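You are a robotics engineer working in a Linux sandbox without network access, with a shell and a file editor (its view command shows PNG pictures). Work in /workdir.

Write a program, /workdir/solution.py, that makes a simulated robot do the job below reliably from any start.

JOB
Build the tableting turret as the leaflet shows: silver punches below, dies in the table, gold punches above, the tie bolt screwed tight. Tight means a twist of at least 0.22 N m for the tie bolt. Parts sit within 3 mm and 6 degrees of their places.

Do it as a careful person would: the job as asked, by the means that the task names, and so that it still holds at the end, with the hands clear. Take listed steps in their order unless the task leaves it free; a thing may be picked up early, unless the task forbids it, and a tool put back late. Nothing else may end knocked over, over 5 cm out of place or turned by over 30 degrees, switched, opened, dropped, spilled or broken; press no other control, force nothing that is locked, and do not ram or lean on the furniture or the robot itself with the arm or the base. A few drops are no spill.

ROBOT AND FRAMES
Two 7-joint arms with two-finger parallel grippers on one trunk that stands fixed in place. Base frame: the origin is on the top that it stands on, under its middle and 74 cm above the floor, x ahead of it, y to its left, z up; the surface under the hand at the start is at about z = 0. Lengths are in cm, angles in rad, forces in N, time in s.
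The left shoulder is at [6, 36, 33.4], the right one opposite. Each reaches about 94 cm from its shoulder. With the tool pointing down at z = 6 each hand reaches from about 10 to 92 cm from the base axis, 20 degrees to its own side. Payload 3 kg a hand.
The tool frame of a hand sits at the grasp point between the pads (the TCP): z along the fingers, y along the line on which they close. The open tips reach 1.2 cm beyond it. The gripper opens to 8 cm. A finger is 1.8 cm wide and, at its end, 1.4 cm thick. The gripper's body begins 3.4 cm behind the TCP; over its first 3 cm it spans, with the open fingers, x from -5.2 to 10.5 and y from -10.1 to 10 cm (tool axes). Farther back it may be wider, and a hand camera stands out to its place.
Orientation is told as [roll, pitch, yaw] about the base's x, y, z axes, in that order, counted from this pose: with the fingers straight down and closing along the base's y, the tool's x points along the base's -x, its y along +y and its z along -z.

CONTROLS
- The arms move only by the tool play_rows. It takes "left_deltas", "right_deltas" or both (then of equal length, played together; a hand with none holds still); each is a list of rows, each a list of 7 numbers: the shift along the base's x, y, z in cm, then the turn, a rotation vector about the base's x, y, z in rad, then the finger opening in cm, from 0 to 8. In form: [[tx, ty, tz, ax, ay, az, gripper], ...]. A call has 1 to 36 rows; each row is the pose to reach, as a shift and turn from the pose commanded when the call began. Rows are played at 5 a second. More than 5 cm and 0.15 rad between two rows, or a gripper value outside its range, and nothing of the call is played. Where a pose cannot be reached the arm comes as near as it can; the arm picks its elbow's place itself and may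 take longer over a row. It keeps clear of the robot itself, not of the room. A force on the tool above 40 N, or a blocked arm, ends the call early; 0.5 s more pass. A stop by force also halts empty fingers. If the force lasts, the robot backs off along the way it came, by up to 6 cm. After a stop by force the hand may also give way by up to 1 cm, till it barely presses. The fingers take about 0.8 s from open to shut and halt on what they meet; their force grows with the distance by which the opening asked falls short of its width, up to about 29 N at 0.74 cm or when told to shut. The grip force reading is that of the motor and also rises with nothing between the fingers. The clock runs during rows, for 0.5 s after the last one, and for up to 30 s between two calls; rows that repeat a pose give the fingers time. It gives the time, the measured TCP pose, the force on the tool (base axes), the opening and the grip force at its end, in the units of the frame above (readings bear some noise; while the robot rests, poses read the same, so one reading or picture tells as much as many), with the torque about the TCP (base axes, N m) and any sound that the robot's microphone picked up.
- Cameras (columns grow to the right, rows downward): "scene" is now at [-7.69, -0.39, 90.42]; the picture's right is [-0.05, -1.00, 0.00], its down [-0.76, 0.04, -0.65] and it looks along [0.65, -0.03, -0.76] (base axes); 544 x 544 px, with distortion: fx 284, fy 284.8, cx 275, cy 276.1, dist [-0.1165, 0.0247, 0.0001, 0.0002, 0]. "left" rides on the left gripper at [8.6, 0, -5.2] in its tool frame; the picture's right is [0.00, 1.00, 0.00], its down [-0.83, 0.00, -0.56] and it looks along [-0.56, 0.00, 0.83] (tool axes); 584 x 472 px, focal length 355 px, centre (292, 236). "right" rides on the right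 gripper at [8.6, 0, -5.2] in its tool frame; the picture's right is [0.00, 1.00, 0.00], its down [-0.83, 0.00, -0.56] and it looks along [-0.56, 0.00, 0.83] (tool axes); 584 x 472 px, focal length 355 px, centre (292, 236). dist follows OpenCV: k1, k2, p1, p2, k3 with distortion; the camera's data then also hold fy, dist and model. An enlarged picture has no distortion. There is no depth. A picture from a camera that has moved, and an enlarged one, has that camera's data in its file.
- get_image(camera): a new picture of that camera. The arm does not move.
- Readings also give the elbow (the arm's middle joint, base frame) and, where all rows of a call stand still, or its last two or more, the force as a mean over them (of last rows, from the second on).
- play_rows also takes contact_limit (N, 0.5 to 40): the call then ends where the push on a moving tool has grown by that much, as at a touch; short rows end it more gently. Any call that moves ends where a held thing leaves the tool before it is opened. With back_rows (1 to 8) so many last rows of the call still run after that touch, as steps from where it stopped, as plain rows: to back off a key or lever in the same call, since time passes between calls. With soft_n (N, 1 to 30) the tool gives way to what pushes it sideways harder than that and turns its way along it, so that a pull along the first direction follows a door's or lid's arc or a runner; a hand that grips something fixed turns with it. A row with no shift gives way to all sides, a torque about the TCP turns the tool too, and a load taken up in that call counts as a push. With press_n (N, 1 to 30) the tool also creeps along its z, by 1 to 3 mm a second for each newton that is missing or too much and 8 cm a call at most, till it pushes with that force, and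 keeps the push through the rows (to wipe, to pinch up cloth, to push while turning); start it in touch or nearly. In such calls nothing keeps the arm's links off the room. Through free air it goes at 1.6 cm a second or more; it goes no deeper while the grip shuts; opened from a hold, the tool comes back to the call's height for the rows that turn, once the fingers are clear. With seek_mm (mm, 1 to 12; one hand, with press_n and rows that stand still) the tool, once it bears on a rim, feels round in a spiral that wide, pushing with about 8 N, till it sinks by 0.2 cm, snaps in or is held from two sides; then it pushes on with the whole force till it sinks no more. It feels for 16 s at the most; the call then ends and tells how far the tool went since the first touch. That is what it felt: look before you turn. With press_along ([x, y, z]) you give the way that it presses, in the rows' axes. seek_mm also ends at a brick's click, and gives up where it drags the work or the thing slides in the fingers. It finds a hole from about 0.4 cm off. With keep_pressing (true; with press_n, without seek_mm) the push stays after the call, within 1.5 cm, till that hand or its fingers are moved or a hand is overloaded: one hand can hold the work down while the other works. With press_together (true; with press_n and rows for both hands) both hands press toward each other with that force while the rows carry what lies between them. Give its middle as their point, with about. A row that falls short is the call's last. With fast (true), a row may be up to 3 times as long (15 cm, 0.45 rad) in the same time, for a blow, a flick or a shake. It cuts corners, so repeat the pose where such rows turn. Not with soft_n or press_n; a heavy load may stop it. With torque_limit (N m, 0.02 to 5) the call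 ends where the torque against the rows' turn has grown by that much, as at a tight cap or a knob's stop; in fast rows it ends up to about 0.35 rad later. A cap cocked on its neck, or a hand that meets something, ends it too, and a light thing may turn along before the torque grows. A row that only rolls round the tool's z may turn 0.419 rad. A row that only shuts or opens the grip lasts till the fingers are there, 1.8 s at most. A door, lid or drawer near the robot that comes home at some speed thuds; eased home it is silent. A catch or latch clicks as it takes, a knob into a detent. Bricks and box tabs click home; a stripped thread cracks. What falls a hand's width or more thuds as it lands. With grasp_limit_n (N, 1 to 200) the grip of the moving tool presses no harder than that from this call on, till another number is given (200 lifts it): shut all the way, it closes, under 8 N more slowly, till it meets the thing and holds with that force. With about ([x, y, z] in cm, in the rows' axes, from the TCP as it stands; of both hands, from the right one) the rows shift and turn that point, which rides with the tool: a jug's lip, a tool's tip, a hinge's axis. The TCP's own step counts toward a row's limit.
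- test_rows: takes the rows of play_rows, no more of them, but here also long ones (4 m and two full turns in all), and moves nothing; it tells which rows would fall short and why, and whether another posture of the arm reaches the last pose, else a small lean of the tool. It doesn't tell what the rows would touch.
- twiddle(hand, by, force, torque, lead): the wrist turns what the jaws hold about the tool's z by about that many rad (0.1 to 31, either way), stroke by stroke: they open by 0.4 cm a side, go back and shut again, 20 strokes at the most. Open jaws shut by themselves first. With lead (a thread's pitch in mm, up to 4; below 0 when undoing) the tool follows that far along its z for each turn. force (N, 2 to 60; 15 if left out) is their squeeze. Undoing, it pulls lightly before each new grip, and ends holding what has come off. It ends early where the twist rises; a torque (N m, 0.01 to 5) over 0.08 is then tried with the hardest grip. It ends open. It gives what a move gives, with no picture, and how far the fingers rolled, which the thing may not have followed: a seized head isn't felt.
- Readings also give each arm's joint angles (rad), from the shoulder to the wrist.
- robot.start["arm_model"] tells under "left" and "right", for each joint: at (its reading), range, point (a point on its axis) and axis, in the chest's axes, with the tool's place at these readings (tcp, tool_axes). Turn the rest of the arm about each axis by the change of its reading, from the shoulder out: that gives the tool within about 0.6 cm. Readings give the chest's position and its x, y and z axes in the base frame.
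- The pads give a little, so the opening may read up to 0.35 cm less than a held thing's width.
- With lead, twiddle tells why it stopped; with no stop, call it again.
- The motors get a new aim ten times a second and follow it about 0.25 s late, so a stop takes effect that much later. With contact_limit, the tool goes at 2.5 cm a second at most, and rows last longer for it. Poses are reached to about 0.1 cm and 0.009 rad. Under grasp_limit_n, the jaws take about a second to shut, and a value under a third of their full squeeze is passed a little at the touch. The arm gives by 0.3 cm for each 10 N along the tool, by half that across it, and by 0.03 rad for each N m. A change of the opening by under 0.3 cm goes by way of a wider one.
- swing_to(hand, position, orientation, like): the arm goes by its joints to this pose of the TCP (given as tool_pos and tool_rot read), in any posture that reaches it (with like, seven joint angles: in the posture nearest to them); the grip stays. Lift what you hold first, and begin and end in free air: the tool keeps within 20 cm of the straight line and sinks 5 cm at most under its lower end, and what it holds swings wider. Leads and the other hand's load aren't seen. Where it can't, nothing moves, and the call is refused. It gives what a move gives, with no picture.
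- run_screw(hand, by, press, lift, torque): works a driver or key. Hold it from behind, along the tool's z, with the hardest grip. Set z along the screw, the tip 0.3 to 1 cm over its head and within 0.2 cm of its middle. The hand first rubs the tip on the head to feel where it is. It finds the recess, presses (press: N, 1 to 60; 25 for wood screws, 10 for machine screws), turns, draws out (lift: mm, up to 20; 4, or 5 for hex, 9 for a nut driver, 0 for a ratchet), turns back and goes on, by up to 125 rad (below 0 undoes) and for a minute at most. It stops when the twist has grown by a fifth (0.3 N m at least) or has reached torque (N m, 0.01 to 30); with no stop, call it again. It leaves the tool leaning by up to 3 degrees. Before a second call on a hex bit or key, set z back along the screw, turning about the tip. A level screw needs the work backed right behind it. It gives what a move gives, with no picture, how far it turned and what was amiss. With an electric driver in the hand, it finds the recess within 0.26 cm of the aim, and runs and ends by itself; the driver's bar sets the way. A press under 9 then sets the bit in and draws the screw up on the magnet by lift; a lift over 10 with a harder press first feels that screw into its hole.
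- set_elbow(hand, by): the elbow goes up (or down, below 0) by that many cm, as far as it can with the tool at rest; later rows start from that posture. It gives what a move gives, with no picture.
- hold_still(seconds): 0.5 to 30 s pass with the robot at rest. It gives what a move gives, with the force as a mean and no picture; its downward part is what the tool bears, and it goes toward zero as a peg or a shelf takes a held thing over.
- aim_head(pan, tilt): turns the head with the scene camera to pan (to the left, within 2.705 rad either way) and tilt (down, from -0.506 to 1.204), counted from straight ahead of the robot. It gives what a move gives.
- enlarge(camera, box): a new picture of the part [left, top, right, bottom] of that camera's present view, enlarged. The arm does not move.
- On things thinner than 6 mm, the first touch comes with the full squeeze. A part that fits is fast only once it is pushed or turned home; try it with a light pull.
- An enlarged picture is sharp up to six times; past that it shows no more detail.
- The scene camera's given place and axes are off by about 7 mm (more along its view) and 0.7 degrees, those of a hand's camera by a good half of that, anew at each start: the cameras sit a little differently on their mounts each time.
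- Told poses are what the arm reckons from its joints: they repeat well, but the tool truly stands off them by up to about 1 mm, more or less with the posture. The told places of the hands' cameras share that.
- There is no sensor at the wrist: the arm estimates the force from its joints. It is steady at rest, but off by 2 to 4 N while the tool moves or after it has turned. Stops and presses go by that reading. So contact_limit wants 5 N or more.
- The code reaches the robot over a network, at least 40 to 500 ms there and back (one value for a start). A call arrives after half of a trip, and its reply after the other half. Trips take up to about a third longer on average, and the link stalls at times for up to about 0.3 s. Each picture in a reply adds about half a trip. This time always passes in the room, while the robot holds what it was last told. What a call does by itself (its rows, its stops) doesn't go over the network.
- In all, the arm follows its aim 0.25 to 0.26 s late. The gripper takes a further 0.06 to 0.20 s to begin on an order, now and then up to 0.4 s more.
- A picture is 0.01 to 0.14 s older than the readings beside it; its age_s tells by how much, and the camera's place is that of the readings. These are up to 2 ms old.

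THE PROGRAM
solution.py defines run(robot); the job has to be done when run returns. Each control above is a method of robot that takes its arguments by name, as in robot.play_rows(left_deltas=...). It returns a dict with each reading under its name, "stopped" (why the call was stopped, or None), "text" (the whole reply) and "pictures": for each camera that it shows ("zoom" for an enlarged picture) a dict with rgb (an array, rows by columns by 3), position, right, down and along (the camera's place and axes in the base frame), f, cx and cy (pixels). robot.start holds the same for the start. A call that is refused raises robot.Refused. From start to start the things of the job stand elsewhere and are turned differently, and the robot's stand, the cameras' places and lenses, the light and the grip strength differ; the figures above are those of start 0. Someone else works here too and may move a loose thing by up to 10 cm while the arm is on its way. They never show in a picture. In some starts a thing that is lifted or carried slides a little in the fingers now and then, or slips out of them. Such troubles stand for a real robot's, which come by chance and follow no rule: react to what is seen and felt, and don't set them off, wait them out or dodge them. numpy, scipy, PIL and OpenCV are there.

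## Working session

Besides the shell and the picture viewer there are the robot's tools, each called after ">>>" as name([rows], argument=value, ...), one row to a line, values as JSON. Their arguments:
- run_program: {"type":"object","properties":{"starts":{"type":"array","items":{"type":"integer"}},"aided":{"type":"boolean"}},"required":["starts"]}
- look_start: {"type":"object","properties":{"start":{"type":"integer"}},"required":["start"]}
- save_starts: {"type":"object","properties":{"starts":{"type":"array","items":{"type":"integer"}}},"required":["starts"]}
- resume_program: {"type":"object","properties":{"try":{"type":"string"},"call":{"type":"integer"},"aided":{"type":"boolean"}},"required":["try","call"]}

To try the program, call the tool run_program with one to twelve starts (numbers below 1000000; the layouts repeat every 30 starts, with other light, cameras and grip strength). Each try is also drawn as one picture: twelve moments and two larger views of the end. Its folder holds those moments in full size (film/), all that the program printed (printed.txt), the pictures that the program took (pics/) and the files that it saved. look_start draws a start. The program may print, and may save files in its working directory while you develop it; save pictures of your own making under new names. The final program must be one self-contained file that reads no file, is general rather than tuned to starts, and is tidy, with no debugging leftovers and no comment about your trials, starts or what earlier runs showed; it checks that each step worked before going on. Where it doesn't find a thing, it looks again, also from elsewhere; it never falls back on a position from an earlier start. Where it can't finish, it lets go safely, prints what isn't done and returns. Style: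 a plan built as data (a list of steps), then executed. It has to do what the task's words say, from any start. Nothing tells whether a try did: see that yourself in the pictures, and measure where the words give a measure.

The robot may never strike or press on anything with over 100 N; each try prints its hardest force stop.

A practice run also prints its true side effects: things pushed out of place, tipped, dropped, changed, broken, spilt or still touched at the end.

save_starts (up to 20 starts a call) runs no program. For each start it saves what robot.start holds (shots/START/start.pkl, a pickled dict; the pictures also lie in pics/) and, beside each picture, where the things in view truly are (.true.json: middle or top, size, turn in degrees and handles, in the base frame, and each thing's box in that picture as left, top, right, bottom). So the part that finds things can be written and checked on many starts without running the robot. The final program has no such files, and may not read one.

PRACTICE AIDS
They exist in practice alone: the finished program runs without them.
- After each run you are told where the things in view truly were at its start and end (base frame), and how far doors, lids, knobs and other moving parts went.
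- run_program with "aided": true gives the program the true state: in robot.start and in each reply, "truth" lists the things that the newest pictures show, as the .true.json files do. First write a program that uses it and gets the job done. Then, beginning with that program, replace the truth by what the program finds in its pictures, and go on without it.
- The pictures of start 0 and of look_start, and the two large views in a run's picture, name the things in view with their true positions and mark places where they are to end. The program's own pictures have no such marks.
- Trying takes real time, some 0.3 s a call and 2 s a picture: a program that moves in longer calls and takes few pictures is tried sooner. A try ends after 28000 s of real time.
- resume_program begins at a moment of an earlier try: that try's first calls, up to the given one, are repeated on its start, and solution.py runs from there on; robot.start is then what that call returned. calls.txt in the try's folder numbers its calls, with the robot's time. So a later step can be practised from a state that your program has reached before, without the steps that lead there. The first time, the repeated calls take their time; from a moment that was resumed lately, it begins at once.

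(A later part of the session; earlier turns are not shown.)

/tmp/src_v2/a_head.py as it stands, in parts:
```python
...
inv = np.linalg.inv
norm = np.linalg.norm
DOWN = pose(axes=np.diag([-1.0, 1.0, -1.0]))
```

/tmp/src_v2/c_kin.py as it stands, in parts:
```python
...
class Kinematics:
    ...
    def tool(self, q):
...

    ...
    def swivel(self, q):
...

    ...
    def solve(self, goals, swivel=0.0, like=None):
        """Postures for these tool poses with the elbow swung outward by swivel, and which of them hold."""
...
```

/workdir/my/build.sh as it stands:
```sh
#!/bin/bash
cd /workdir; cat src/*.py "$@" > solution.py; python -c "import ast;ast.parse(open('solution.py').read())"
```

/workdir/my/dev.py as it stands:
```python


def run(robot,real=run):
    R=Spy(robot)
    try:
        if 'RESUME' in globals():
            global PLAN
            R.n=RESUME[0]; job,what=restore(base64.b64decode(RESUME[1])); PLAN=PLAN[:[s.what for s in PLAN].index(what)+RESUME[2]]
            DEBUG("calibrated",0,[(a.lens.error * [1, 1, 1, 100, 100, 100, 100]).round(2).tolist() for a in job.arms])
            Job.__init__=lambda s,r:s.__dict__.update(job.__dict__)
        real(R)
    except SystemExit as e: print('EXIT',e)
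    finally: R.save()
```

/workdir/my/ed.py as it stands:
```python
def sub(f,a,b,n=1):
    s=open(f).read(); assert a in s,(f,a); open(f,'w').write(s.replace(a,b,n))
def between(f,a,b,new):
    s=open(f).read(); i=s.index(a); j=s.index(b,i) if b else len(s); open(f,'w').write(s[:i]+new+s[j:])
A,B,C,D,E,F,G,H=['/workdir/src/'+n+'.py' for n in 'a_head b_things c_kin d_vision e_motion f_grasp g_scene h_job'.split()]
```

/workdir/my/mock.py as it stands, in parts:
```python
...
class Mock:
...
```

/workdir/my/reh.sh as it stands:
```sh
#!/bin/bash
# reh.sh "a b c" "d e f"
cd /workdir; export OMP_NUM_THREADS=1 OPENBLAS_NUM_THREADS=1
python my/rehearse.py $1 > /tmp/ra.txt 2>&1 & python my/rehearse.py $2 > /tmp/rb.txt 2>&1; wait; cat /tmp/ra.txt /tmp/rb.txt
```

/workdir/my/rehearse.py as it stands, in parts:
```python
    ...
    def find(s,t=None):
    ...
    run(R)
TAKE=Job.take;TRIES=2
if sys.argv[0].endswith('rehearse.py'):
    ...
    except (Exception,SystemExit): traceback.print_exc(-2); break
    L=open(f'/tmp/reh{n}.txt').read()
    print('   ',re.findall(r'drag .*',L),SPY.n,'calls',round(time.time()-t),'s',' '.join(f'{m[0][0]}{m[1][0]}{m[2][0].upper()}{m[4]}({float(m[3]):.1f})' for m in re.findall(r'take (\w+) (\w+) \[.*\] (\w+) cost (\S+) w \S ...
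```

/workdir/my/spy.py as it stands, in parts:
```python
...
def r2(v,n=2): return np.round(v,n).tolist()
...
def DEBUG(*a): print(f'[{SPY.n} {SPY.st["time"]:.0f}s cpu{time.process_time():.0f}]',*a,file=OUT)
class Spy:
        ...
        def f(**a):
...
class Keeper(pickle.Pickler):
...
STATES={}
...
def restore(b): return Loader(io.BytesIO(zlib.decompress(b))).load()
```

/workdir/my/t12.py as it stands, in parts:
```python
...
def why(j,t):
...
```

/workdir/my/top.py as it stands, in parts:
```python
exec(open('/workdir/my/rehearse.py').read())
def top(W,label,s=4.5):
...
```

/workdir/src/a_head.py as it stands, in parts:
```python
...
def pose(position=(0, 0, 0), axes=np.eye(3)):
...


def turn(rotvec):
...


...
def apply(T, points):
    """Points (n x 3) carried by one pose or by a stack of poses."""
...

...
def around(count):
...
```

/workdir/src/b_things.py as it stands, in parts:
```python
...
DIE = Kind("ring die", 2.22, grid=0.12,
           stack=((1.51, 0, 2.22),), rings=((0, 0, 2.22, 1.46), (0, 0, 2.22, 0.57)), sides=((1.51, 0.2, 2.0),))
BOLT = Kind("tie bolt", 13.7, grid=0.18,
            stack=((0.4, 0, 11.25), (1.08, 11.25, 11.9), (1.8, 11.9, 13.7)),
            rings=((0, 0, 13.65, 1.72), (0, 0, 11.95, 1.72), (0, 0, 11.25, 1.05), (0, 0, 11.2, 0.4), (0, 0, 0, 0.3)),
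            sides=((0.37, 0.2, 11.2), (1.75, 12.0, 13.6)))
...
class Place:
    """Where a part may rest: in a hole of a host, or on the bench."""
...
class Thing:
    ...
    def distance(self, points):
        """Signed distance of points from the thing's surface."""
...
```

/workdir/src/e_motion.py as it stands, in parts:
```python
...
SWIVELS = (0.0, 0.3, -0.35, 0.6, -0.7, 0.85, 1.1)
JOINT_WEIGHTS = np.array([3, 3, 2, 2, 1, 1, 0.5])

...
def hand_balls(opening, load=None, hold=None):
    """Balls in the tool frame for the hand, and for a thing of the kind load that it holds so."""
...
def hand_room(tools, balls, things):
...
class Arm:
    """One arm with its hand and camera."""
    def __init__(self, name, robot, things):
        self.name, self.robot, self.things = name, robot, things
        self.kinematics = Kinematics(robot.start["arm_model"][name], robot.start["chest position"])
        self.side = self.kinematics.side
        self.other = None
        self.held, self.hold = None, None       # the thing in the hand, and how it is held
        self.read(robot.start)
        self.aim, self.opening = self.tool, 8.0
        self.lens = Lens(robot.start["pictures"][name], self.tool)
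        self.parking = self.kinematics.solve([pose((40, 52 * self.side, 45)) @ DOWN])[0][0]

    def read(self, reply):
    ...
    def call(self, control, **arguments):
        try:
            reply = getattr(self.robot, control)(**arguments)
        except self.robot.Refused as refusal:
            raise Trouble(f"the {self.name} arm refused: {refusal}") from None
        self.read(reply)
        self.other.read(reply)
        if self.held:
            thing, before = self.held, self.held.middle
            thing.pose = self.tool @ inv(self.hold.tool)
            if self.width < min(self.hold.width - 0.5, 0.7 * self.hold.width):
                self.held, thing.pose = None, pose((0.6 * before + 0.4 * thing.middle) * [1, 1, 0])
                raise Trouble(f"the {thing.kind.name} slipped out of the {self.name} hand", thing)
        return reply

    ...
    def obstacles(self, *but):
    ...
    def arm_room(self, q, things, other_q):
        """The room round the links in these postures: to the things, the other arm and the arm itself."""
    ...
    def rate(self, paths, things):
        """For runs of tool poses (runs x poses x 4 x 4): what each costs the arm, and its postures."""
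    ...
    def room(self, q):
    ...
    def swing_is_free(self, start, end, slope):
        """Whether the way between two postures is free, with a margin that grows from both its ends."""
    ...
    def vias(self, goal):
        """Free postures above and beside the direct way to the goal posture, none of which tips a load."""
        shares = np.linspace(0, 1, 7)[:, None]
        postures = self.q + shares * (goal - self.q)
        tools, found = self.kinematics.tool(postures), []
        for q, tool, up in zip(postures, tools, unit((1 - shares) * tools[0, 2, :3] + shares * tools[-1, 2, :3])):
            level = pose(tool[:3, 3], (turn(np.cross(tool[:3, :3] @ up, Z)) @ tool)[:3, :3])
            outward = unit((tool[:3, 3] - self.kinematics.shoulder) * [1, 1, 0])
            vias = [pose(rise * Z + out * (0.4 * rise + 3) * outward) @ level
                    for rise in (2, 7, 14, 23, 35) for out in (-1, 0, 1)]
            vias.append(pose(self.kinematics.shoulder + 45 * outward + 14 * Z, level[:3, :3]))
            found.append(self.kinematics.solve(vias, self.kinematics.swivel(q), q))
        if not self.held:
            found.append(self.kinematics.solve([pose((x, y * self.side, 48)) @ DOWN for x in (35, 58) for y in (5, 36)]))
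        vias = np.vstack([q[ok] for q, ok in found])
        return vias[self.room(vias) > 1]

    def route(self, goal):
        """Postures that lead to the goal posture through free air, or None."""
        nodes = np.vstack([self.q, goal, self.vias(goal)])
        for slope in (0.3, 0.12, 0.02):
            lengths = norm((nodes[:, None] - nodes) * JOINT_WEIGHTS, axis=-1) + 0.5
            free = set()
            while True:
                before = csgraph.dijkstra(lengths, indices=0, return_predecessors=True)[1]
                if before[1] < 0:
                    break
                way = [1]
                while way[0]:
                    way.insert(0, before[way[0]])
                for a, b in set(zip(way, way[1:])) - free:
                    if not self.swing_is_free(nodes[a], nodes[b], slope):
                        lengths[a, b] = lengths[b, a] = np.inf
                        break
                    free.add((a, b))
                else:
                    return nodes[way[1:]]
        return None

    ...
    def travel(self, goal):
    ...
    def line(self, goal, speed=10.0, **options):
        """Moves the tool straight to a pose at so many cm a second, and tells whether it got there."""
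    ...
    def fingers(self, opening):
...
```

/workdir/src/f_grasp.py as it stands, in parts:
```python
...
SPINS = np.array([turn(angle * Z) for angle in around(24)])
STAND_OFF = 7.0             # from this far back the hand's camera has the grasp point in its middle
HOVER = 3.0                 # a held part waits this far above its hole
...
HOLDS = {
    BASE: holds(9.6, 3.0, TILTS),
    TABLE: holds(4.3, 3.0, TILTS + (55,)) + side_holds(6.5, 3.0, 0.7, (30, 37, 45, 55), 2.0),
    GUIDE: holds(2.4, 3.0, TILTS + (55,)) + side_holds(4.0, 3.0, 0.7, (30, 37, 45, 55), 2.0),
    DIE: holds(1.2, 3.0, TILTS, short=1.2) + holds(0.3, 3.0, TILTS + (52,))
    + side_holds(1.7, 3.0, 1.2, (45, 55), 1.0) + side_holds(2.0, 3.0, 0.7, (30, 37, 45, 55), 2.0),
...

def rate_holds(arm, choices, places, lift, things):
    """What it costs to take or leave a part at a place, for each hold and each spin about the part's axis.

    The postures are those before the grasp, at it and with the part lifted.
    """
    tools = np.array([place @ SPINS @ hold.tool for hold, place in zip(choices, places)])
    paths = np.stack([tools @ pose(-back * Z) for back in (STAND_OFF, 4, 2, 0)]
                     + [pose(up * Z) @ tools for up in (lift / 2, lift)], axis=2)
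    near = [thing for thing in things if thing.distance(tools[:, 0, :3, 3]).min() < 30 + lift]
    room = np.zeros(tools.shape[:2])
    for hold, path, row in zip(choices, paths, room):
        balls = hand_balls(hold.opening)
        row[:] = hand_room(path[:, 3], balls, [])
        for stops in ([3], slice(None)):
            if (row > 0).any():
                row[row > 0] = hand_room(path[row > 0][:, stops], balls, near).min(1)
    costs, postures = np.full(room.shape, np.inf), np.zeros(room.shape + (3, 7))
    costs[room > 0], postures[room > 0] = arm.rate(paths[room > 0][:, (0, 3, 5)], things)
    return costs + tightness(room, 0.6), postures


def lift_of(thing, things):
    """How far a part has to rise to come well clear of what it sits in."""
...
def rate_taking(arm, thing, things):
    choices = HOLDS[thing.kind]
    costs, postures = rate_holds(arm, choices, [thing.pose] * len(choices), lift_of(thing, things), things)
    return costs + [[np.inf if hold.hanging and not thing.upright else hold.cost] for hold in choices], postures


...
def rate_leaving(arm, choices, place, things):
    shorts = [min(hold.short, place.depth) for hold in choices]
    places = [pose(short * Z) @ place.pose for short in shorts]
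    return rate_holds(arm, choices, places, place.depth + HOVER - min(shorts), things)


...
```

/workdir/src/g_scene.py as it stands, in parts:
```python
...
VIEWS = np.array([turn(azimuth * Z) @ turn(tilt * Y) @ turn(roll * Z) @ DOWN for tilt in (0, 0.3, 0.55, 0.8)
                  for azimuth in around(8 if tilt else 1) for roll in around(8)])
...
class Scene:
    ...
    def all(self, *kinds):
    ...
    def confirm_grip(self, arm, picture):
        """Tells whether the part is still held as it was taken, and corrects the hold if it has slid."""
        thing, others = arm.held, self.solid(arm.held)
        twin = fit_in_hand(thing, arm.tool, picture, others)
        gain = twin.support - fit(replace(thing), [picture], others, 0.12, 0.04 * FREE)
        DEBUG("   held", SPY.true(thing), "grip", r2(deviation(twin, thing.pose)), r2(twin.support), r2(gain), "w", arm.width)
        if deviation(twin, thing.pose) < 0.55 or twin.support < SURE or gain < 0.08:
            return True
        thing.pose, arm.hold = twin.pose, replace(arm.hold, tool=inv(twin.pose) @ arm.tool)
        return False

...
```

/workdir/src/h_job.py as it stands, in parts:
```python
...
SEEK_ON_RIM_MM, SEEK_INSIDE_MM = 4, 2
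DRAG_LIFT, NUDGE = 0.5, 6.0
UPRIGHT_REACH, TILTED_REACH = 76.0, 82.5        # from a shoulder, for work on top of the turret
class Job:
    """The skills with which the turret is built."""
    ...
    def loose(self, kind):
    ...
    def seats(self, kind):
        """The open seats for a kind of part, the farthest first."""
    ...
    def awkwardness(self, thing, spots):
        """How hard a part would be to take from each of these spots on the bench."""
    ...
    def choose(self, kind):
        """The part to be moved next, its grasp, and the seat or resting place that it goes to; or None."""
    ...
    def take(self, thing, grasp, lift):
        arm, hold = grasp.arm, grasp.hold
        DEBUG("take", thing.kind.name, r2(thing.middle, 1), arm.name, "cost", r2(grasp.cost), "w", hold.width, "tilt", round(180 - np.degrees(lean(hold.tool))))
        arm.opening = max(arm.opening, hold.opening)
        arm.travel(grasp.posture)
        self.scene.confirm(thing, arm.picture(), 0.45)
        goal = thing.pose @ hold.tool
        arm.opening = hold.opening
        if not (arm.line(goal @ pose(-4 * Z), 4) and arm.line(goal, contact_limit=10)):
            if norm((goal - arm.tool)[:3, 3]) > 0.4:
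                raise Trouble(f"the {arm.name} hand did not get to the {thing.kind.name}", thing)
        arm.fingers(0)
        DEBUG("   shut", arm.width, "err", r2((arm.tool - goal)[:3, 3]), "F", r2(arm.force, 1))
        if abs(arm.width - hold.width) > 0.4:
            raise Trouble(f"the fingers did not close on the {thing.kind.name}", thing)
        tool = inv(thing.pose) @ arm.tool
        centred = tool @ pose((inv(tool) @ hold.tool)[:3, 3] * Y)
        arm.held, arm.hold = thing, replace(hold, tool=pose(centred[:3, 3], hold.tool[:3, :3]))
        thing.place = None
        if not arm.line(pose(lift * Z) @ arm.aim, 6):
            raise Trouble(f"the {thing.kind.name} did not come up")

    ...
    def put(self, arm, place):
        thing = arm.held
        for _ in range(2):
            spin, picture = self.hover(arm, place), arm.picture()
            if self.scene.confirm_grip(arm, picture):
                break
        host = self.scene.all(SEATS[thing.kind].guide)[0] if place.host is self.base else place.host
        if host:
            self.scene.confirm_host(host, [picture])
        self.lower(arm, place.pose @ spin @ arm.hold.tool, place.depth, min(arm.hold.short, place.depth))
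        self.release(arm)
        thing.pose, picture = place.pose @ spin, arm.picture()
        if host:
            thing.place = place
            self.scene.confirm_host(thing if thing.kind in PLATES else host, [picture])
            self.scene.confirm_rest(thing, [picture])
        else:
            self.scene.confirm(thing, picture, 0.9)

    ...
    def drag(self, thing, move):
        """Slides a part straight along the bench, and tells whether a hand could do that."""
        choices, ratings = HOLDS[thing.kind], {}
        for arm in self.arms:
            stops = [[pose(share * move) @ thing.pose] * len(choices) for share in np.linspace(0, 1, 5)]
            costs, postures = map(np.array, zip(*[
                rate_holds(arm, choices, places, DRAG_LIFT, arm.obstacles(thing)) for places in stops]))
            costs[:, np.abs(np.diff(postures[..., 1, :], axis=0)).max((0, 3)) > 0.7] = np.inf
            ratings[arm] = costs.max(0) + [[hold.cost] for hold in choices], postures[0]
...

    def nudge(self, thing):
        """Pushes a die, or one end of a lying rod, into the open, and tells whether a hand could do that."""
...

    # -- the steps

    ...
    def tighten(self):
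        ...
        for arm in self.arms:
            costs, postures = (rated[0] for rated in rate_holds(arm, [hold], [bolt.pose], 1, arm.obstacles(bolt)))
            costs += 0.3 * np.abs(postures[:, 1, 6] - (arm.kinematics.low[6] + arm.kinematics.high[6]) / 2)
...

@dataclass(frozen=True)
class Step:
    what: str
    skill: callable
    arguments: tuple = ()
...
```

```bash
cd /workdir && export OMP_NUM_THREADS=1 OPENBLAS_NUM_THREADS=1 && cat > /tmp/p6.py <<'EOF'
exec(open('/workdir/my/ed.py').read())
sub(E,'''        self.held, self.hold = None, None       # the thing in the hand, and how it is held
''','''        self.held, self.hold = None, None       # the thing in the hand, and the hold that was chosen for it
        self.grip = None                        # the tool's very pose in that thing's frame
''')
sub(E,'thing.pose = self.tool @ inv(self.hold.tool)','thing.pose = self.tool @ inv(self.grip)')
sub(H,'arm.held, arm.hold = thing, replace(hold, tool=pose(centred[:3, 3], hold.tool[:3, :3]))','arm.held, arm.hold, arm.grip = thing, hold, pose(centred[:3, 3], hold.tool[:3, :3])')
sub(H,'place.pose @ spin @ arm.hold.tool','place.pose @ spin @ arm.grip')
sub(G,'''        thing.pose, arm.hold = twin.pose, replace(arm.hold, tool=inv(twin.pose) @ arm.tool)
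''','''        thing.pose, arm.grip = twin.pose, inv(twin.pose) @ arm.tool
        arm.hold = replace(arm.hold, tool=arm.grip)
''')
sub('/workdir/my/rehearse.py',"    L=open(f'/tmp/reh{n}.txt').read()","    L=open(f'/tmp/reh{n}.txt').read(); pickle.dump((STATES,FAILED),open(f'/tmp/reh{n}.pkl','wb')); STATES.clear(); FAILED.clear()")
sub('/workdir/my/rehearse.py',"TAKE=Job.take;","""FAILED=[]
def route(s,g,real=Arm.route):
    r=real(s,g)
    if r is None: f=io.BytesIO(); Keeper(f).dump((s,g)); FAILED.append(zlib.compress(f.getvalue()))
    return r
Arm.route=route
TAKE=Job.take;""")
EOF
python /tmp/p6.py; my/reh.sh "8 17" "29 26" | cut -c1-330; python my/top.py 8 26 29
```

```text
== 8 fit the tie bolt: there is no free way for the left arm
fit the tie bolt: there is no free way for the left arm
Not done: fit the tie bolt; screw the tie bolt tight; fit upper punch 1 of 4; fit upper punch 2 of 4; fit upper punch 3 of 4; fit upper punch 4 of 4; check the upper punches
    ['drag [-3.5, -2.5]'] 184 calls 77 s tbL0(0.7) lpL15(0.7) lpL15(0.8) lpR0(0.9) lpR0(0.6) dtR0(0.4) rdR0(1.1) rdR15(1.5) rdR15(1.5) rdR30(2.3) pgL15(1.5) tbL120(4.7) tbL120(4.7)
== 17 fit ring die 2 of 4: there is no room to put the ring die down
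fit ring die 2 of 4: there is no room to put the ring die down
Not done: fit ring die 2 of 4; fit ring die 3 of 4; fit ring die 4 of 4; check the dies; fit the punch guide; fit the tie bolt; screw the tie bolt tight; fit upper punch 1 of 4; fit upper punch 2 of 4; fit upper punch 3 of 4; fit upper punch 4 of 4; check the upper punches
    [] 129 calls 81 s lpL0(1.0) lpL15(1.1) lpL15(1.1) lpL15(1.4) dtL30(1.4) rdL0(1.2) rdL0(4.1) rdL0(3.9)
== 29 fit ring die 4 of 4: there is no free way for the right arm
The turret is built.
    ['drag [-5.5, -9.0]'] 297 calls 80 s dtR0(0.8) tbR15(0.5) lpR0(0.7) lpR0(0.8) lpR0(0.7) lpR0(0.6) dtR0(0.4) rdR0(1.1) rdR0(1.1) rdR0(1.2) rdR45(2.7) rdR0(0.9) pgL15(1.6) tbL75(5.0) upR15(1.1) upR0(0.4) upR0(0.7) upR0(0.4)
== 26 fit the tie bolt: no tie bolt can be taken to its seat
fit the tie bolt: no tie bolt can be taken to its seat
Not done: fit the tie bolt; screw the tie bolt tight; fit upper punch 1 of 4; fit upper punch 2 of 4; fit upper punch 3 of 4; fit upper punch 4 of 4; check the upper punches
    [] 183 calls 126 s lpR0(0.8) lpR0(0.9) lpR0(0.8) lpR15(1.2) dtR0(0.8) rdR15(1.6) rdL15(2.3) rdR45(2.7) rdR15(3.0) pgL15(1.9)
```

View /workdir/my/m.png

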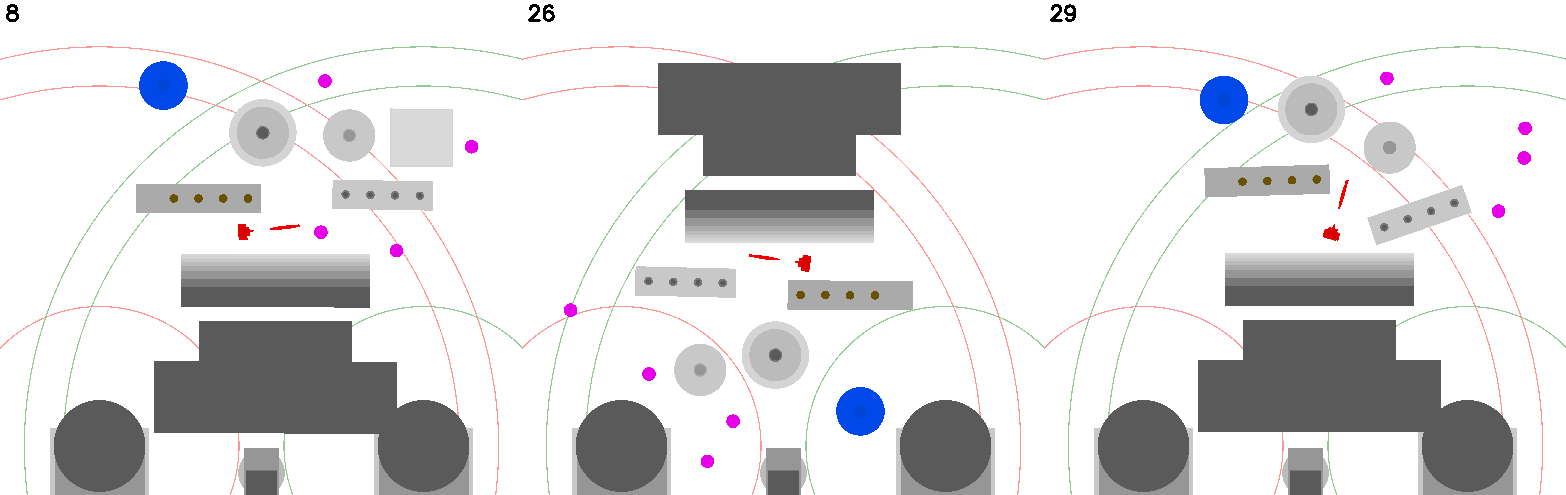

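```bash
cd /workdir && export OMP_NUM_THREADS=1 OPENBLAS_NUM_THREADS=1 && cat > my/t19.py <<'EOF'
exec(open('/workdir/my/t15.py').read())
Spy(Mock(0))
def failed(n,k=0): return restore(pickle.load(open(f'/tmp/reh{n}.pkl','rb'))[1][k])
def state(n,c): return restore(pickle.load(open(f'/tmp/reh{n}.pkl','rb'))[0][c])[0]
if sys.argv[0].endswith('t19.py'):
  for n in (8,29):
    a,g=failed(n);V=a.vias(g);K=a.kinematics
    print(n,r2(a.q),r2(g),r2(K.tool(np.array([a.q,g]))[:,:3,3],1),'swivel',r2([K.swivel(a.q),K.swivel(g)]),'room',a.room(np.array([a.q,g])),len(V))
    for s in(.3,.12,.02): print('  from start',sum(a.swing_is_free(a.q,v,s) for v in V),'to goal',sum(a.swing_is_free(v,g,s) for v in V))
  j=state(17,106);a=j.arms[0];print(a.held.kind.name,r2(a.hold.tool))
  for s in j.seats(DIE): print(r2(s.pose[:3,3]),r2(rate_leaving(a,[a.hold],s,a.obstacles())[0].min()))
  j=state(17,99);t,g,p=j.choose(DIE);print(r2(t.middle),g.cost,r2(p.pose),p.host)
  j=state(26,183);t=j.scene.all(BOLT)[0];why(j,t)
EOF
python my/t19.py
```

```text
8 [0.52, 0.52, 0.0, 1.5, 0.05, 0.86, -0.17] [0.76, 1.18, 0.0, 0.83, -0.22, 1.79, -0.73] [[70.7, -1.7, 29.6], [56.5, -5.6, 7.7]] swivel [0.0, -0.0] room [3.         0.29706254] 54
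  from start 52 to goal 0
  from start 53 to goal 0
  from start 53 to goal 0
29 [0.15, 1.18, -0.0, 1.05, 1.09, 0.66, 1.45] [0.52, 0.55, 0.0, 1.7, -1.02, 0.91, -1.2] [[87.7, -18.1, 5.7], [71.6, -9.4, 21.1]] swivel [-0.0, -0.0] room [0.63126336 0.79612593] 43
  from start 0 to goal 19
  from start 0 to goal 23
  from start 0 to goal 24
ring die [[0.87, -0.5, 0.0, 0.0], [-0.5, -0.87, 0.0, 0.0], [0.0, 0.0, -1.0, 2.4], [0.0, 0.0, 0.0, 1.0]]
[15.35, -12.6, 13.22] inf
[17.05, -5.2, 13.22] 0.72
[12.5, -8.05, 13.22] 1.35
[53.3, 28.3, 1.11] 4.093726131549795 [[0.22, -0.97, 0.0, 15.35], [0.97, 0.22, 0.0, -12.6], [0.0, 0.0, 1.0, 13.22], [0.0, 0.0, 0.0, 1.0]] Thing(kind=Kind(name='turret base', face=3.6, period=1.5707963267948966, stack=((7.5, 0, 1.2), (5.8, 1.2, 3.6), (1.5, 3.6, 12.44), (1.2, 12.44, 13.14)), boxes=(), rings=((0, 0, 1.2, 7.37), (0, 0, 3.6, 5.75), (0, 0, 12.44, 1.5), (0, 0, 13.14, 0.54), (np.float64(3.8), np.float64(0.0), 3.6, 1.42), (np.float64(2.326828918379971e-16), np.float64(3.8), 3.6, 1.42), (np.float64(-3.8), np.float64(4.653657836759942e-16), 3.6, 1.42), (np.float64(-6.980486755139912e-16), np.float64(-3.8), 3.6, 1.42)), corners=(), sides=(), pockets=(), hue='grey', grid=0.2), pose=array([[ 0.22495105, -0.97437006,  0.        , 16.2       ],
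       [ 0.97437006,  0.22495105,  0.        , -8.9       ],
       [ 0.        ,  0.        ,  1.        ,  0.        ],
       [ 0.        ,  0.        ,  0.        ,  1.        ]]), place=None, support=0.0)Traceback (most recent call last):
  File "/workdir/my/t19.py", line 13, in <module>
    j=state(26,183);t=j.scene.all(BOLT)[0];why(j,t)
  File "/workdir/my/t19.py", line 4, in state
    def state(n,c): return restore(pickle.load(open(f'/tmp/reh{n}.pkl','rb'))[0][c])[0]
                                   ~~~~~~~~~~~~~~~~~~~~~~~~~~~~~~~~~~~~~~~~~~~~~^^^
KeyError: 183
```

```bash
cd /workdir && export OMP_NUM_THREADS=1 OPENBLAS_NUM_THREADS=1 && grep TROUBLE /tmp/reh26.txt; cat > /tmp/t.py <<'EOF'
exec(open('/workdir/my/t19.py').read())
j=state(17,99);a=j.arms[0];s=j.seats(DIE)[0];c,q=rate_leaving(a,HOLDS[DIE],s,a.obstacles(*j.loose(DIE)))
for i,k in np.argwhere(np.isfinite(c)): print(i,k,r2(c[i,k]),r2(q[i,k,1]),r2(a.kinematics.swivel(q[i,k,1])),r2(a.arm_room(q[i,k],a.obstacles(),a.other.parking)))
print(r2(a.kinematics.low),r2(a.kinematics.high))
j=state(17,106);a=j.arms[0];print(r2(rate_leaving(a,HOLDS[DIE],s,a.obstacles())[0].min(1)))
for n in (8,29):
    a,g=failed(n);V=a.vias(g);K=a.kinematics;e=g if n==8 else a.q
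    V=V[np.argsort(norm(V-e,axis=1))[:4]]
    for v in V: print(n,r2(K.tool(v[None])[0,:3,3],1),r2(v-e),r2(a.room(np.linspace(e,v,8))))
S=pickle.load(open(f'/tmp/reh26.pkl','rb'))[0]
j=state(26,sorted(S)[-1]);t=j.scene.all(BOLT)[0];why(j,t)
EOF
python /tmp/t.py
```

```text
[182 292s cpu197] TROUBLE no tie bolt can be taken to its seat 
[182 292s cpu198] TROUBLE no tie bolt can be taken to its seat 
0 10 3.17 [1.38, 0.11, -0.0, 2.41, 0.0, 0.62, -0.94] -0.0 [0.36, 0.39, 0.07]
0 13 3.17 [1.38, 0.11, -0.0, 2.41, 0.0, 0.62, -0.16] -0.0 [0.36, 0.39, 0.07]
[-2.81, -1.68, -2.81, 0.56, -2.81, -0.53, -3.6] [2.81, 1.68, 2.81, 2.94, 2.81, 3.07, 2.03]
[3.17, inf, inf, inf, inf, inf, inf, inf, inf, inf, inf, inf, inf, inf, inf, inf, inf, inf, inf]
8 [62.0, -6.2, 27.4] [-0.1, -0.17, -0.0, -0.23, 0.18, 0.14, 0.1] [0.3, -1.09, -1.61, -2.25, -2.04, -0.39, 1.74, 3.0]
8 [64.6, -5.9, 31.0] [-0.15, -0.33, -0.0, -0.03, 0.25, -0.07, 0.21] [0.3, -1.57, -1.56, -2.67, -1.18, 1.29, 3.0, 3.0]
8 [52.0, -1.9, 14.7] [0.0, -0.4, -0.0, 0.53, 0.01, -0.13, 0.03] [0.3, -0.07, 0.01, 0.15, 0.55, 1.01, 1.76, 2.26]
8 [66.9, -5.1, 34.9] [-0.19, -0.47, -0.0, 0.15, 0.3, -0.27, 0.32] [0.3, -2.14, -2.24, -2.16, 0.24, 3.0, 3.0, 3.0]
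29 [87.7, -18.1, 19.7] [-0.01, -0.28, 0.0, 0.15, -0.12, 0.07, 0.15] [0.63, -0.33, -0.9, -0.85, 0.03, 1.63, 3.0, 3.0]
29 [87.7, -18.1, 28.7] [-0.02, -0.39, 0.0, 0.14, -0.23, 0.16, 0.29] [0.63, -0.85, -0.31, 1.67, 3.0, 3.0, 3.0, 3.0]
29 [87.7, -18.1, 40.7] [-0.04, -0.45, 0.0, -0.03, -0.35, 0.33, 0.49] [0.63, -0.65, 1.97, 3.0, 3.0, 3.0, 3.0, 3.0]
29 [79.3, -19.9, 19.7] [-0.0, -0.56, 0.0, 0.61, 0.06, -0.02, -0.08] [0.63, -0.56, -1.3, -0.76, 0.6, 2.45, 2.86, 3.0]
tie bolt [47.4, 0.9, 1.2] now {'l': [], 'r': []}
   alone {'l': [(5, 30, 1, 1.1), (7, 45, 1, 0.7), (8, 60, 1, 1.5), (9, 75, 1, 1.4), (10, 90, 1, 0.8), (11, 105, 1, 0.5), (12, 120, 1, 0.7), (13, 60, 1, 0.5), (14, 75, 1, 0.4), (15, 90, 1, 0.4), (16, 105, 1, 0.5), (18, 75, 3, 2.1), (19, 90, 1, 1.9), (20, 105, 1, 1.6), (21, 120, 3, 1.7), (22, 75, 3, 1.5), (23, 90, 1, 1.4), (24, 105, 1, 1.6), (28, 60, 3, 3.9), (29, 45, 3, 3.5), (30, 60, 1, 6.3), (31, 75, 1, 5.9), (32, 90, 1, 5.4), (33, 105, 1, 5.4), (34, 120, 1, 5.5), (35, 60, 1, 5.4), (36, 75, 1, 5.2), (37, 90, 1, 5.3), (38, 105, 1, 5.4), (40, 60, 1, 5.8), (41, 75, 1, 5.4), (42, 90, 1, 4.9), (43, 105, 1, 4.8), (44, 120, 1, 4.9), (45, 60, 1, 4.8), (46, 75, 1, 4.7), (47, 90, 1, 4.7), (48, 105, 1, 4.8), (50, 60, 3, 4.8), (51, 75, 3, 4.8), (52, 90, 1, 4.4), (53, 105, 3, 4.3), (54, 120, 3, 4.4), (55, 60, 3, 4.3), (56, 75, 3, 4.2), (57, 90, 1, 4.1), (58, 105, 3, 4.3), (60, 60, 3, 3.9), (61, 75, 3, 3.9), (62, 90, 3, 3.7), (63, 105, 3, 3.5), (64, 120, 3, 3.6), (65, 60, 3, 3.5), (66, 75, 3, 3.3), (67, 90, 3, 3.3), (68, 105, 3, 3.5)], 'r': [(5, 30, 1, 1.2), (7, 45, 1, 0.8), (8, 60, 1, 0.7), (9, 75, 1, 0.5), (10, 90, 1, 0.4), (11, 105, 1, 0.4), (12, 120, 1, 0.5), (13, 60, 1, 0.7), (14, 75, 1, 0.9), (15, 90, 1, 1.1), (16, 105, 1, 1.0), (18, 75, 3, 1.5), (19, 90, 1, 1.4), (20, 105, 1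, 1.5), (21, 120, 3, 1.6), (22, 75, 3, 2.0), (23, 90, 1, 2.1), (24, 105, 1, 2.1), (28, 60, 3, 3.5), (29, 45, 3, 3.7), (30, 60, 1, 5.4), (31, 75, 1, 5.2), (32, 90, 1, 5.2), (33, 105, 1, 5.3), (34, 120, 1, 5.4), (35, 60, 1, 5.5), (36, 75, 1, 6.0), (37, 90, 1, 5.9), (38, 105, 1, 5.9), (40, 60, 1, 4.9), (41, 75, 1, 4.7), (42, 90, 1, 4.6), (43, 105, 1, 4.7), (44, 120, 1, 4.8), (45, 60, 1, 4.9), (46, 75, 1, 5.4), (47, 90, 1, 5.3), (48, 105, 1, 5.3), (50, 60, 3, 4.4), (51, 75, 3, 4.2), (52, 90, 1, 4.1), (53, 105, 3, 4.2), (54, 120, 3, 4.3), (55, 60, 3, 4.4), (56, 75, 3, 4.6), (57, 90, 1, 4.8), (58, 105, 3, 4.7), (60, 60, 3, 3.6), (61, 75, 3, 3.4), (62, 90, 3, 3.2), (63, 105, 3, 3.4), (64, 120, 3, 3.5), (65, 60, 3, 3.6), (66, 75, 3, 3.7), (67, 90, 3, 3.7), (68, 105, 3, 3.7)]}
   w/o leaflet [51.0, 1.0, 0.0] {'l': [(21, 120, 3, 1.7), (30, 60, 1, 6.5), (31, 75, 1, 6.4), (32, 90, 1, 5.7), (33, 105, 1, 5.4), (34, 120, 1, 5.5), (35, 60, 1, 6.2), (36, 75, 1, 5.6), (37, 90, 1, 5.6), (38, 105, 1, 5.4), (40, 60, 1, 6.2), (41, 75, 1, 5.9), (42, 90, 1, 5.1), (43, 105, 1, 4.8), (44, 120, 1, 4.9), (45, 60, 1, 6.0), (46, 75, 1, 5.3), (47, 90, 1, 5.0), (48, 105, 1, 4.8), (50, 60, 1, 5.8), (51, 75, 3, 5.0), (52, 90, 1, 4.6), (53, 105, 3, 4.3), (54, 120, 3, 4.4), (55, 60, 1, 4.6), (56, 75, 3, 4.4), (57, 90, 1, 4.6), (58, 105, 3, 4.3), (61, 75, 2, 4.1), (62, 90, 3, 3.7), (63, 105, 3, 3.5), (64, 120, 3, 3.6), (66, 75, 2, 3.5), (67, 90, 3, 3.5), (68, 105, 3, 3.5)], 'r': [(21, 120, 2, 1.9), (30, 60, 1, 5.7), (31, 75, 1, 5.8), (32, 90, 1, 5.6), (33, 105, 1, 5.3), (34, 120, 1, 5.4), (35, 60, 1, 5.7), (36, 75, 1, 6.2), (37, 90, 1, 6.1), (38, 105, 1, 5.9), (40, 60, 1, 5.3), (41, 75, 1, 5.4), (42, 90, 1, 5.1), (43, 105, 1, 4.8), (44, 120, 1, 4.8), (45, 60, 1, 5.3), (46, 75, 1, 5.7), (47, 90, 1, 5.5), (48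, 105, 1, 5.3), (50, 60, 1, 4.7), (51, 75, 2, 4.5), (52, 90, 1, 4.8), (53, 105, 2, 4.4), (54, 120, 3, 4.3), (55, 60, 1, 4.7), (56, 75, 2, 5.1), (57, 90, 1, 5.0), (58, 105, 2, 4.9), (61, 75, 2, 3.6), (62, 90, 3, 3.5), (63, 105, 2, 3.6), (64, 120, 3, 3.5), (66, 75, 2, 4.1), (67, 90, 3, 4.0), (68, 105, 2, 4.2)]}
```

```bash
cd /workdir && export OMP_NUM_THREADS=1 OPENBLAS_NUM_THREADS=1 && cat > /tmp/p7.py <<'EOF'
exec(open('/workdir/my/ed.py').read())
sub(F,'def rate_holds(arm, choices, places, lift, things):','def rate_holds(arm, choices, places, lifted, things):')
sub(F,'''    The postures are those before the grasp, at it and with the part lifted.''','''    The postures are those before the grasp, at it and with the part in the lifted pose.''')
between(F,'    paths = np.stack([tools @ pose(-back','    room = np.zeros','''    tops = np.array([lifted @ SPINS @ hold.tool for hold in choices])
    paths = np.stack([tools @ pose(-back * Z) for back in (STAND_OFF, 4, 2, 0)] + [(tools + tops) / 2, tops], axis=2)
    near = [thing for thing in things if thing.distance(paths[:, 0, 4, :3, 3]).min() < 35]
''')
sub(F,'''    costs, postures = rate_holds(arm, choices, [thing.pose] * len(choices), lift_of(thing, things), things)''','''    lifted = pose(lift_of(thing, things) * Z) @ thing.pose
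    costs, postures = rate_holds(arm, choices, [thing.pose] * len(choices), lifted, things)''')
between(F,'    shorts = [min','\n\n@dataclass\nclass Grasp','''    places = [pose(min(hold.short, place.depth) * Z) @ place.pose for hold in choices]
    return rate_holds(arm, choices, places, pose((place.depth + HOVER) * Z) @ place.pose, things)
''')
between(H,'            stops = [[pose(share * move)','            costs[:, np.abs','''            stops = [pose(share * move) @ thing.pose for share in np.linspace(0, 1, 5)]
            costs, postures = map(np.array, zip(*[
                rate_holds(arm, choices, [stop] * len(choices), stop, arm.obstacles(thing)) for stop in stops]))
''')
sub(H,'rate_holds(arm, [hold], [bolt.pose], 1, arm.obstacles(bolt))','rate_leaving(arm, [hold], Place(bolt.pose), arm.obstacles(bolt))')
between(E,'        if not self.held:\n            found.append','            free = set()','''        for q, tool in zip(postures[[0, -1]], tools[[0, -1]]):
            vias = pose(tool[:3, 3]) @ SIDESTEPS @ pose(axes=tool[:3, :3])
            found.append(self.kinematics.solve(vias, self.kinematics.swivel(q), q))
        if not self.held:
            found.append(self.kinematics.solve([pose((x, y * self.side, 48)) @ DOWN for x in (35, 58) for y in (5, 36)]))
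        return np.vstack([q[ok] for q, ok in found])

    def route(self, goal):
        """Postures that lead to the goal posture through free air, or None."""
        vias = self.vias(goal)
        for slope in (0.3, 0.12, 0.02):
            nodes = np.vstack([self.q, goal, vias[self.room(vias) > 4 * slope]])
            lengths = norm((nodes[:, None] - nodes) * JOINT_WEIGHTS, axis=-1) + 0.5
''')
sub(E,'JOINT_WEIGHTS =','''SIDESTEPS = np.array([pose((out * np.cos(a), out * np.sin(a), rise)) @ turn(spin * Z)
                      for out, rise, spin in ((1, 3, 0), (3, 2, 0), (3, 7, 0), (8, 4, 0), (5, 9, 0.4), (5, 9, -0.4))
                      for a in around(6)])
JOINT_WEIGHTS =''')
between(H,'    def nudge(self','    # -- the steps','''    def pushes(self, thing):
        """Ways to push a die, or one end of a lying rod, into the open: first point, direction and length."""
        spots = [thing.middle] if thing.kind is DIE else apply(thing.pose, [1.5 * Z, (thing.kind.height - 1) * Z])
        ways = [way for way in SPINS[:, :3, 0] if thing.kind is DIE or abs(way @ thing.pose[:3, 2]) < 0.55]
        pushes = [(spot, way, length) for spot in spots for way in ways for length in NUDGES]
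        costs = self.awkwardness(thing, np.array([(spot + length * way) * [1, 1, 0] for spot, way, length in pushes]))
        for index in np.argsort(costs)[:np.isfinite(costs).sum()]:
            spot, way, length = pushes[index]
            for gap in (1.6, 1.1):
                yield (spot + (thing.distance(spot[None] - 2 * way)[0] - 2 - gap) * way) * [1, 1, 0], way, length

    def nudge(self, thing):
        """Pushes a part that cannot be taken with the shut fingers, and tells whether a hand could do that."""
        balls, others = hand_balls(0), self.arms[0].obstacles(thing)
        tools = np.array([pose((0.15 - hand_room(view, balls, [])) * Z) @ view for view in VIEWS])
        for start, way, length in self.pushes(thing):
            stops = [pose(start + on * way + up * Z) @ turn(np.arctan2(way[1], way[0]) * Z)
                     for on, up in ((0, HOVER + 1), (0, 0), (length / 2, 0), (length, 0), (length - 0.3, HOVER + 1))]
            paths = np.stack([stop @ tools for stop in stops], axis=1)
            paths = paths[(hand_room(paths, balls, others).min(1) > 0) & (hand_room(paths[:, 1], balls, [thing]) > 0.1)]
            rated = [(arm, *arm.rate(paths, others)) for arm in self.arms]
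            arm, rating, postures = min(rated, key=lambda option: option[1].min(initial=np.inf))
            if np.isfinite(rating).any():
                DEBUG('   drag nudge', r2(start), r2(way), length, r2(rating.min()))
                arm.fingers(0)
                arm.travel(postures[rating.argmin(), 0])
                for tool in paths[rating.argmin(), 1:]:
                    arm.line(tool, 2, contact_limit=10)
                self.scene.find(thing)
                return True
        return False

''')
sub(H,'DRAG_LIFT, NUDGE = 0.5, 6.0','DRAG_LIFT, NUDGES = 0.5, (6.5, 4.0)')
EOF
python /tmp/p7.py; my/reh.sh "8 17 10" "29 26 3" | cut -c1-380
```

```text
== 8 The turret is built.
    ['drag [-3.5, -2.5]'] 295 calls 90 s tbL0(0.7) lpL15(0.7) lpL15(0.8) lpR0(0.9) lpR0(0.6) dtR0(0.4) rdR0(1.1) rdR15(1.5) rdR15(1.5) rdR30(2.3) pgL15(1.5) tbL120(4.7) tbL75(2.7) upR15(1.0) upR0(0.4) upR0(0.8) upR0(0.5)
== 17 The turret is built.
    ['drag [-1.0, 3.0]'] 298 calls 146 s tbL15(1.1) lpL0(0.6) lpL15(1.3) lpL15(1.2) lpL30(1.6) dtL30(1.5) rdL0(1.2) rdL0(1.8) rdR15(2.5) rdR15(4.4) pgL15(2.1) tbR75(4.3) upL0(1.1) upL0(1.0) upL15(1.6) upL15(1.6)
== 10 The turret is built.
    ['drag nudge [43.4, -35.05, 0.0] [1.0, 0.0, 0.0] 6.5 0.06'] 291 calls 118 s lpL0(0.8) lpL0(0.6) lpL0(0.8) lpL0(0.9) dtL15(0.9) rdL15(1.8) rdL15(2.2) rdR30(2.4) rdR30(2.8) pgL15(2.5) tbR105(4.8) tbR75(1.2) upL0(0.6) upL0(0.8) upL0(0.8) upL15(1.5)
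== 29 The turret is built.
    ['drag [-5.5, -9.0]'] 283 calls 67 s dtR0(0.8) tbR15(0.5) lpR0(0.7) lpR0(0.8) lpR0(0.7) lpR0(0.6) dtR0(0.4) rdR0(1.1) rdR0(1.1) rdR0(1.2) rdR45(2.7) pgL15(1.6) tbL75(5.0) upR15(1.1) upR0(0.4) upR0(0.7) upR0(0.4)
== 26 The turret is built.
    ['drag nudge [50.22, 6.72, 0.0] [-0.97, -0.26, 0.0] 4.0 1.57'] 298 calls 157 s lpR0(0.8) lpR0(0.9) lpR0(0.8) lpR15(1.2) dtR0(0.8) rdR15(1.5) rdL15(2.3) rdR45(2.7) rdR15(3.0) pgL15(1.9) tbL120(7.0) tbL75(3.7) upR0(0.6) upR0(0.6) upR0(0.9) upR0(1.2)
== 3 The turret is built.
    ['drag [-11.5, -3.5]'] 286 calls 52 s tbL30(1.5) lpL15(0.9) lpL0(0.4) lpL15(0.8) lpL15(0.8) dtR0(0.9) rdR0(1.2) rdR0(1.1) rdR0(1.1) rdR0(1.1) pgL15(1.4) tbL105(6.0) tbL75(1.2) upR15(1.1) upR0(0.4) upR15(1.2) upR0(0.4)
```

```bash
cd /workdir && my/build.sh my/spy.py my/dev.py && cat runs/023_start28/printed.txt | cut -c1-600; head -5 runs/023_start28/calls.txt
```

```text
bring the turret base within reach: the turret base did not come up
bring the turret base within reach: the turret base did not come up
The turret is built.
1 1.2 s play_rows
2 2.6 s play_rows
3 4.5 s swing_to
4 6.5 s swing_to
5 6.6 s get_image
```

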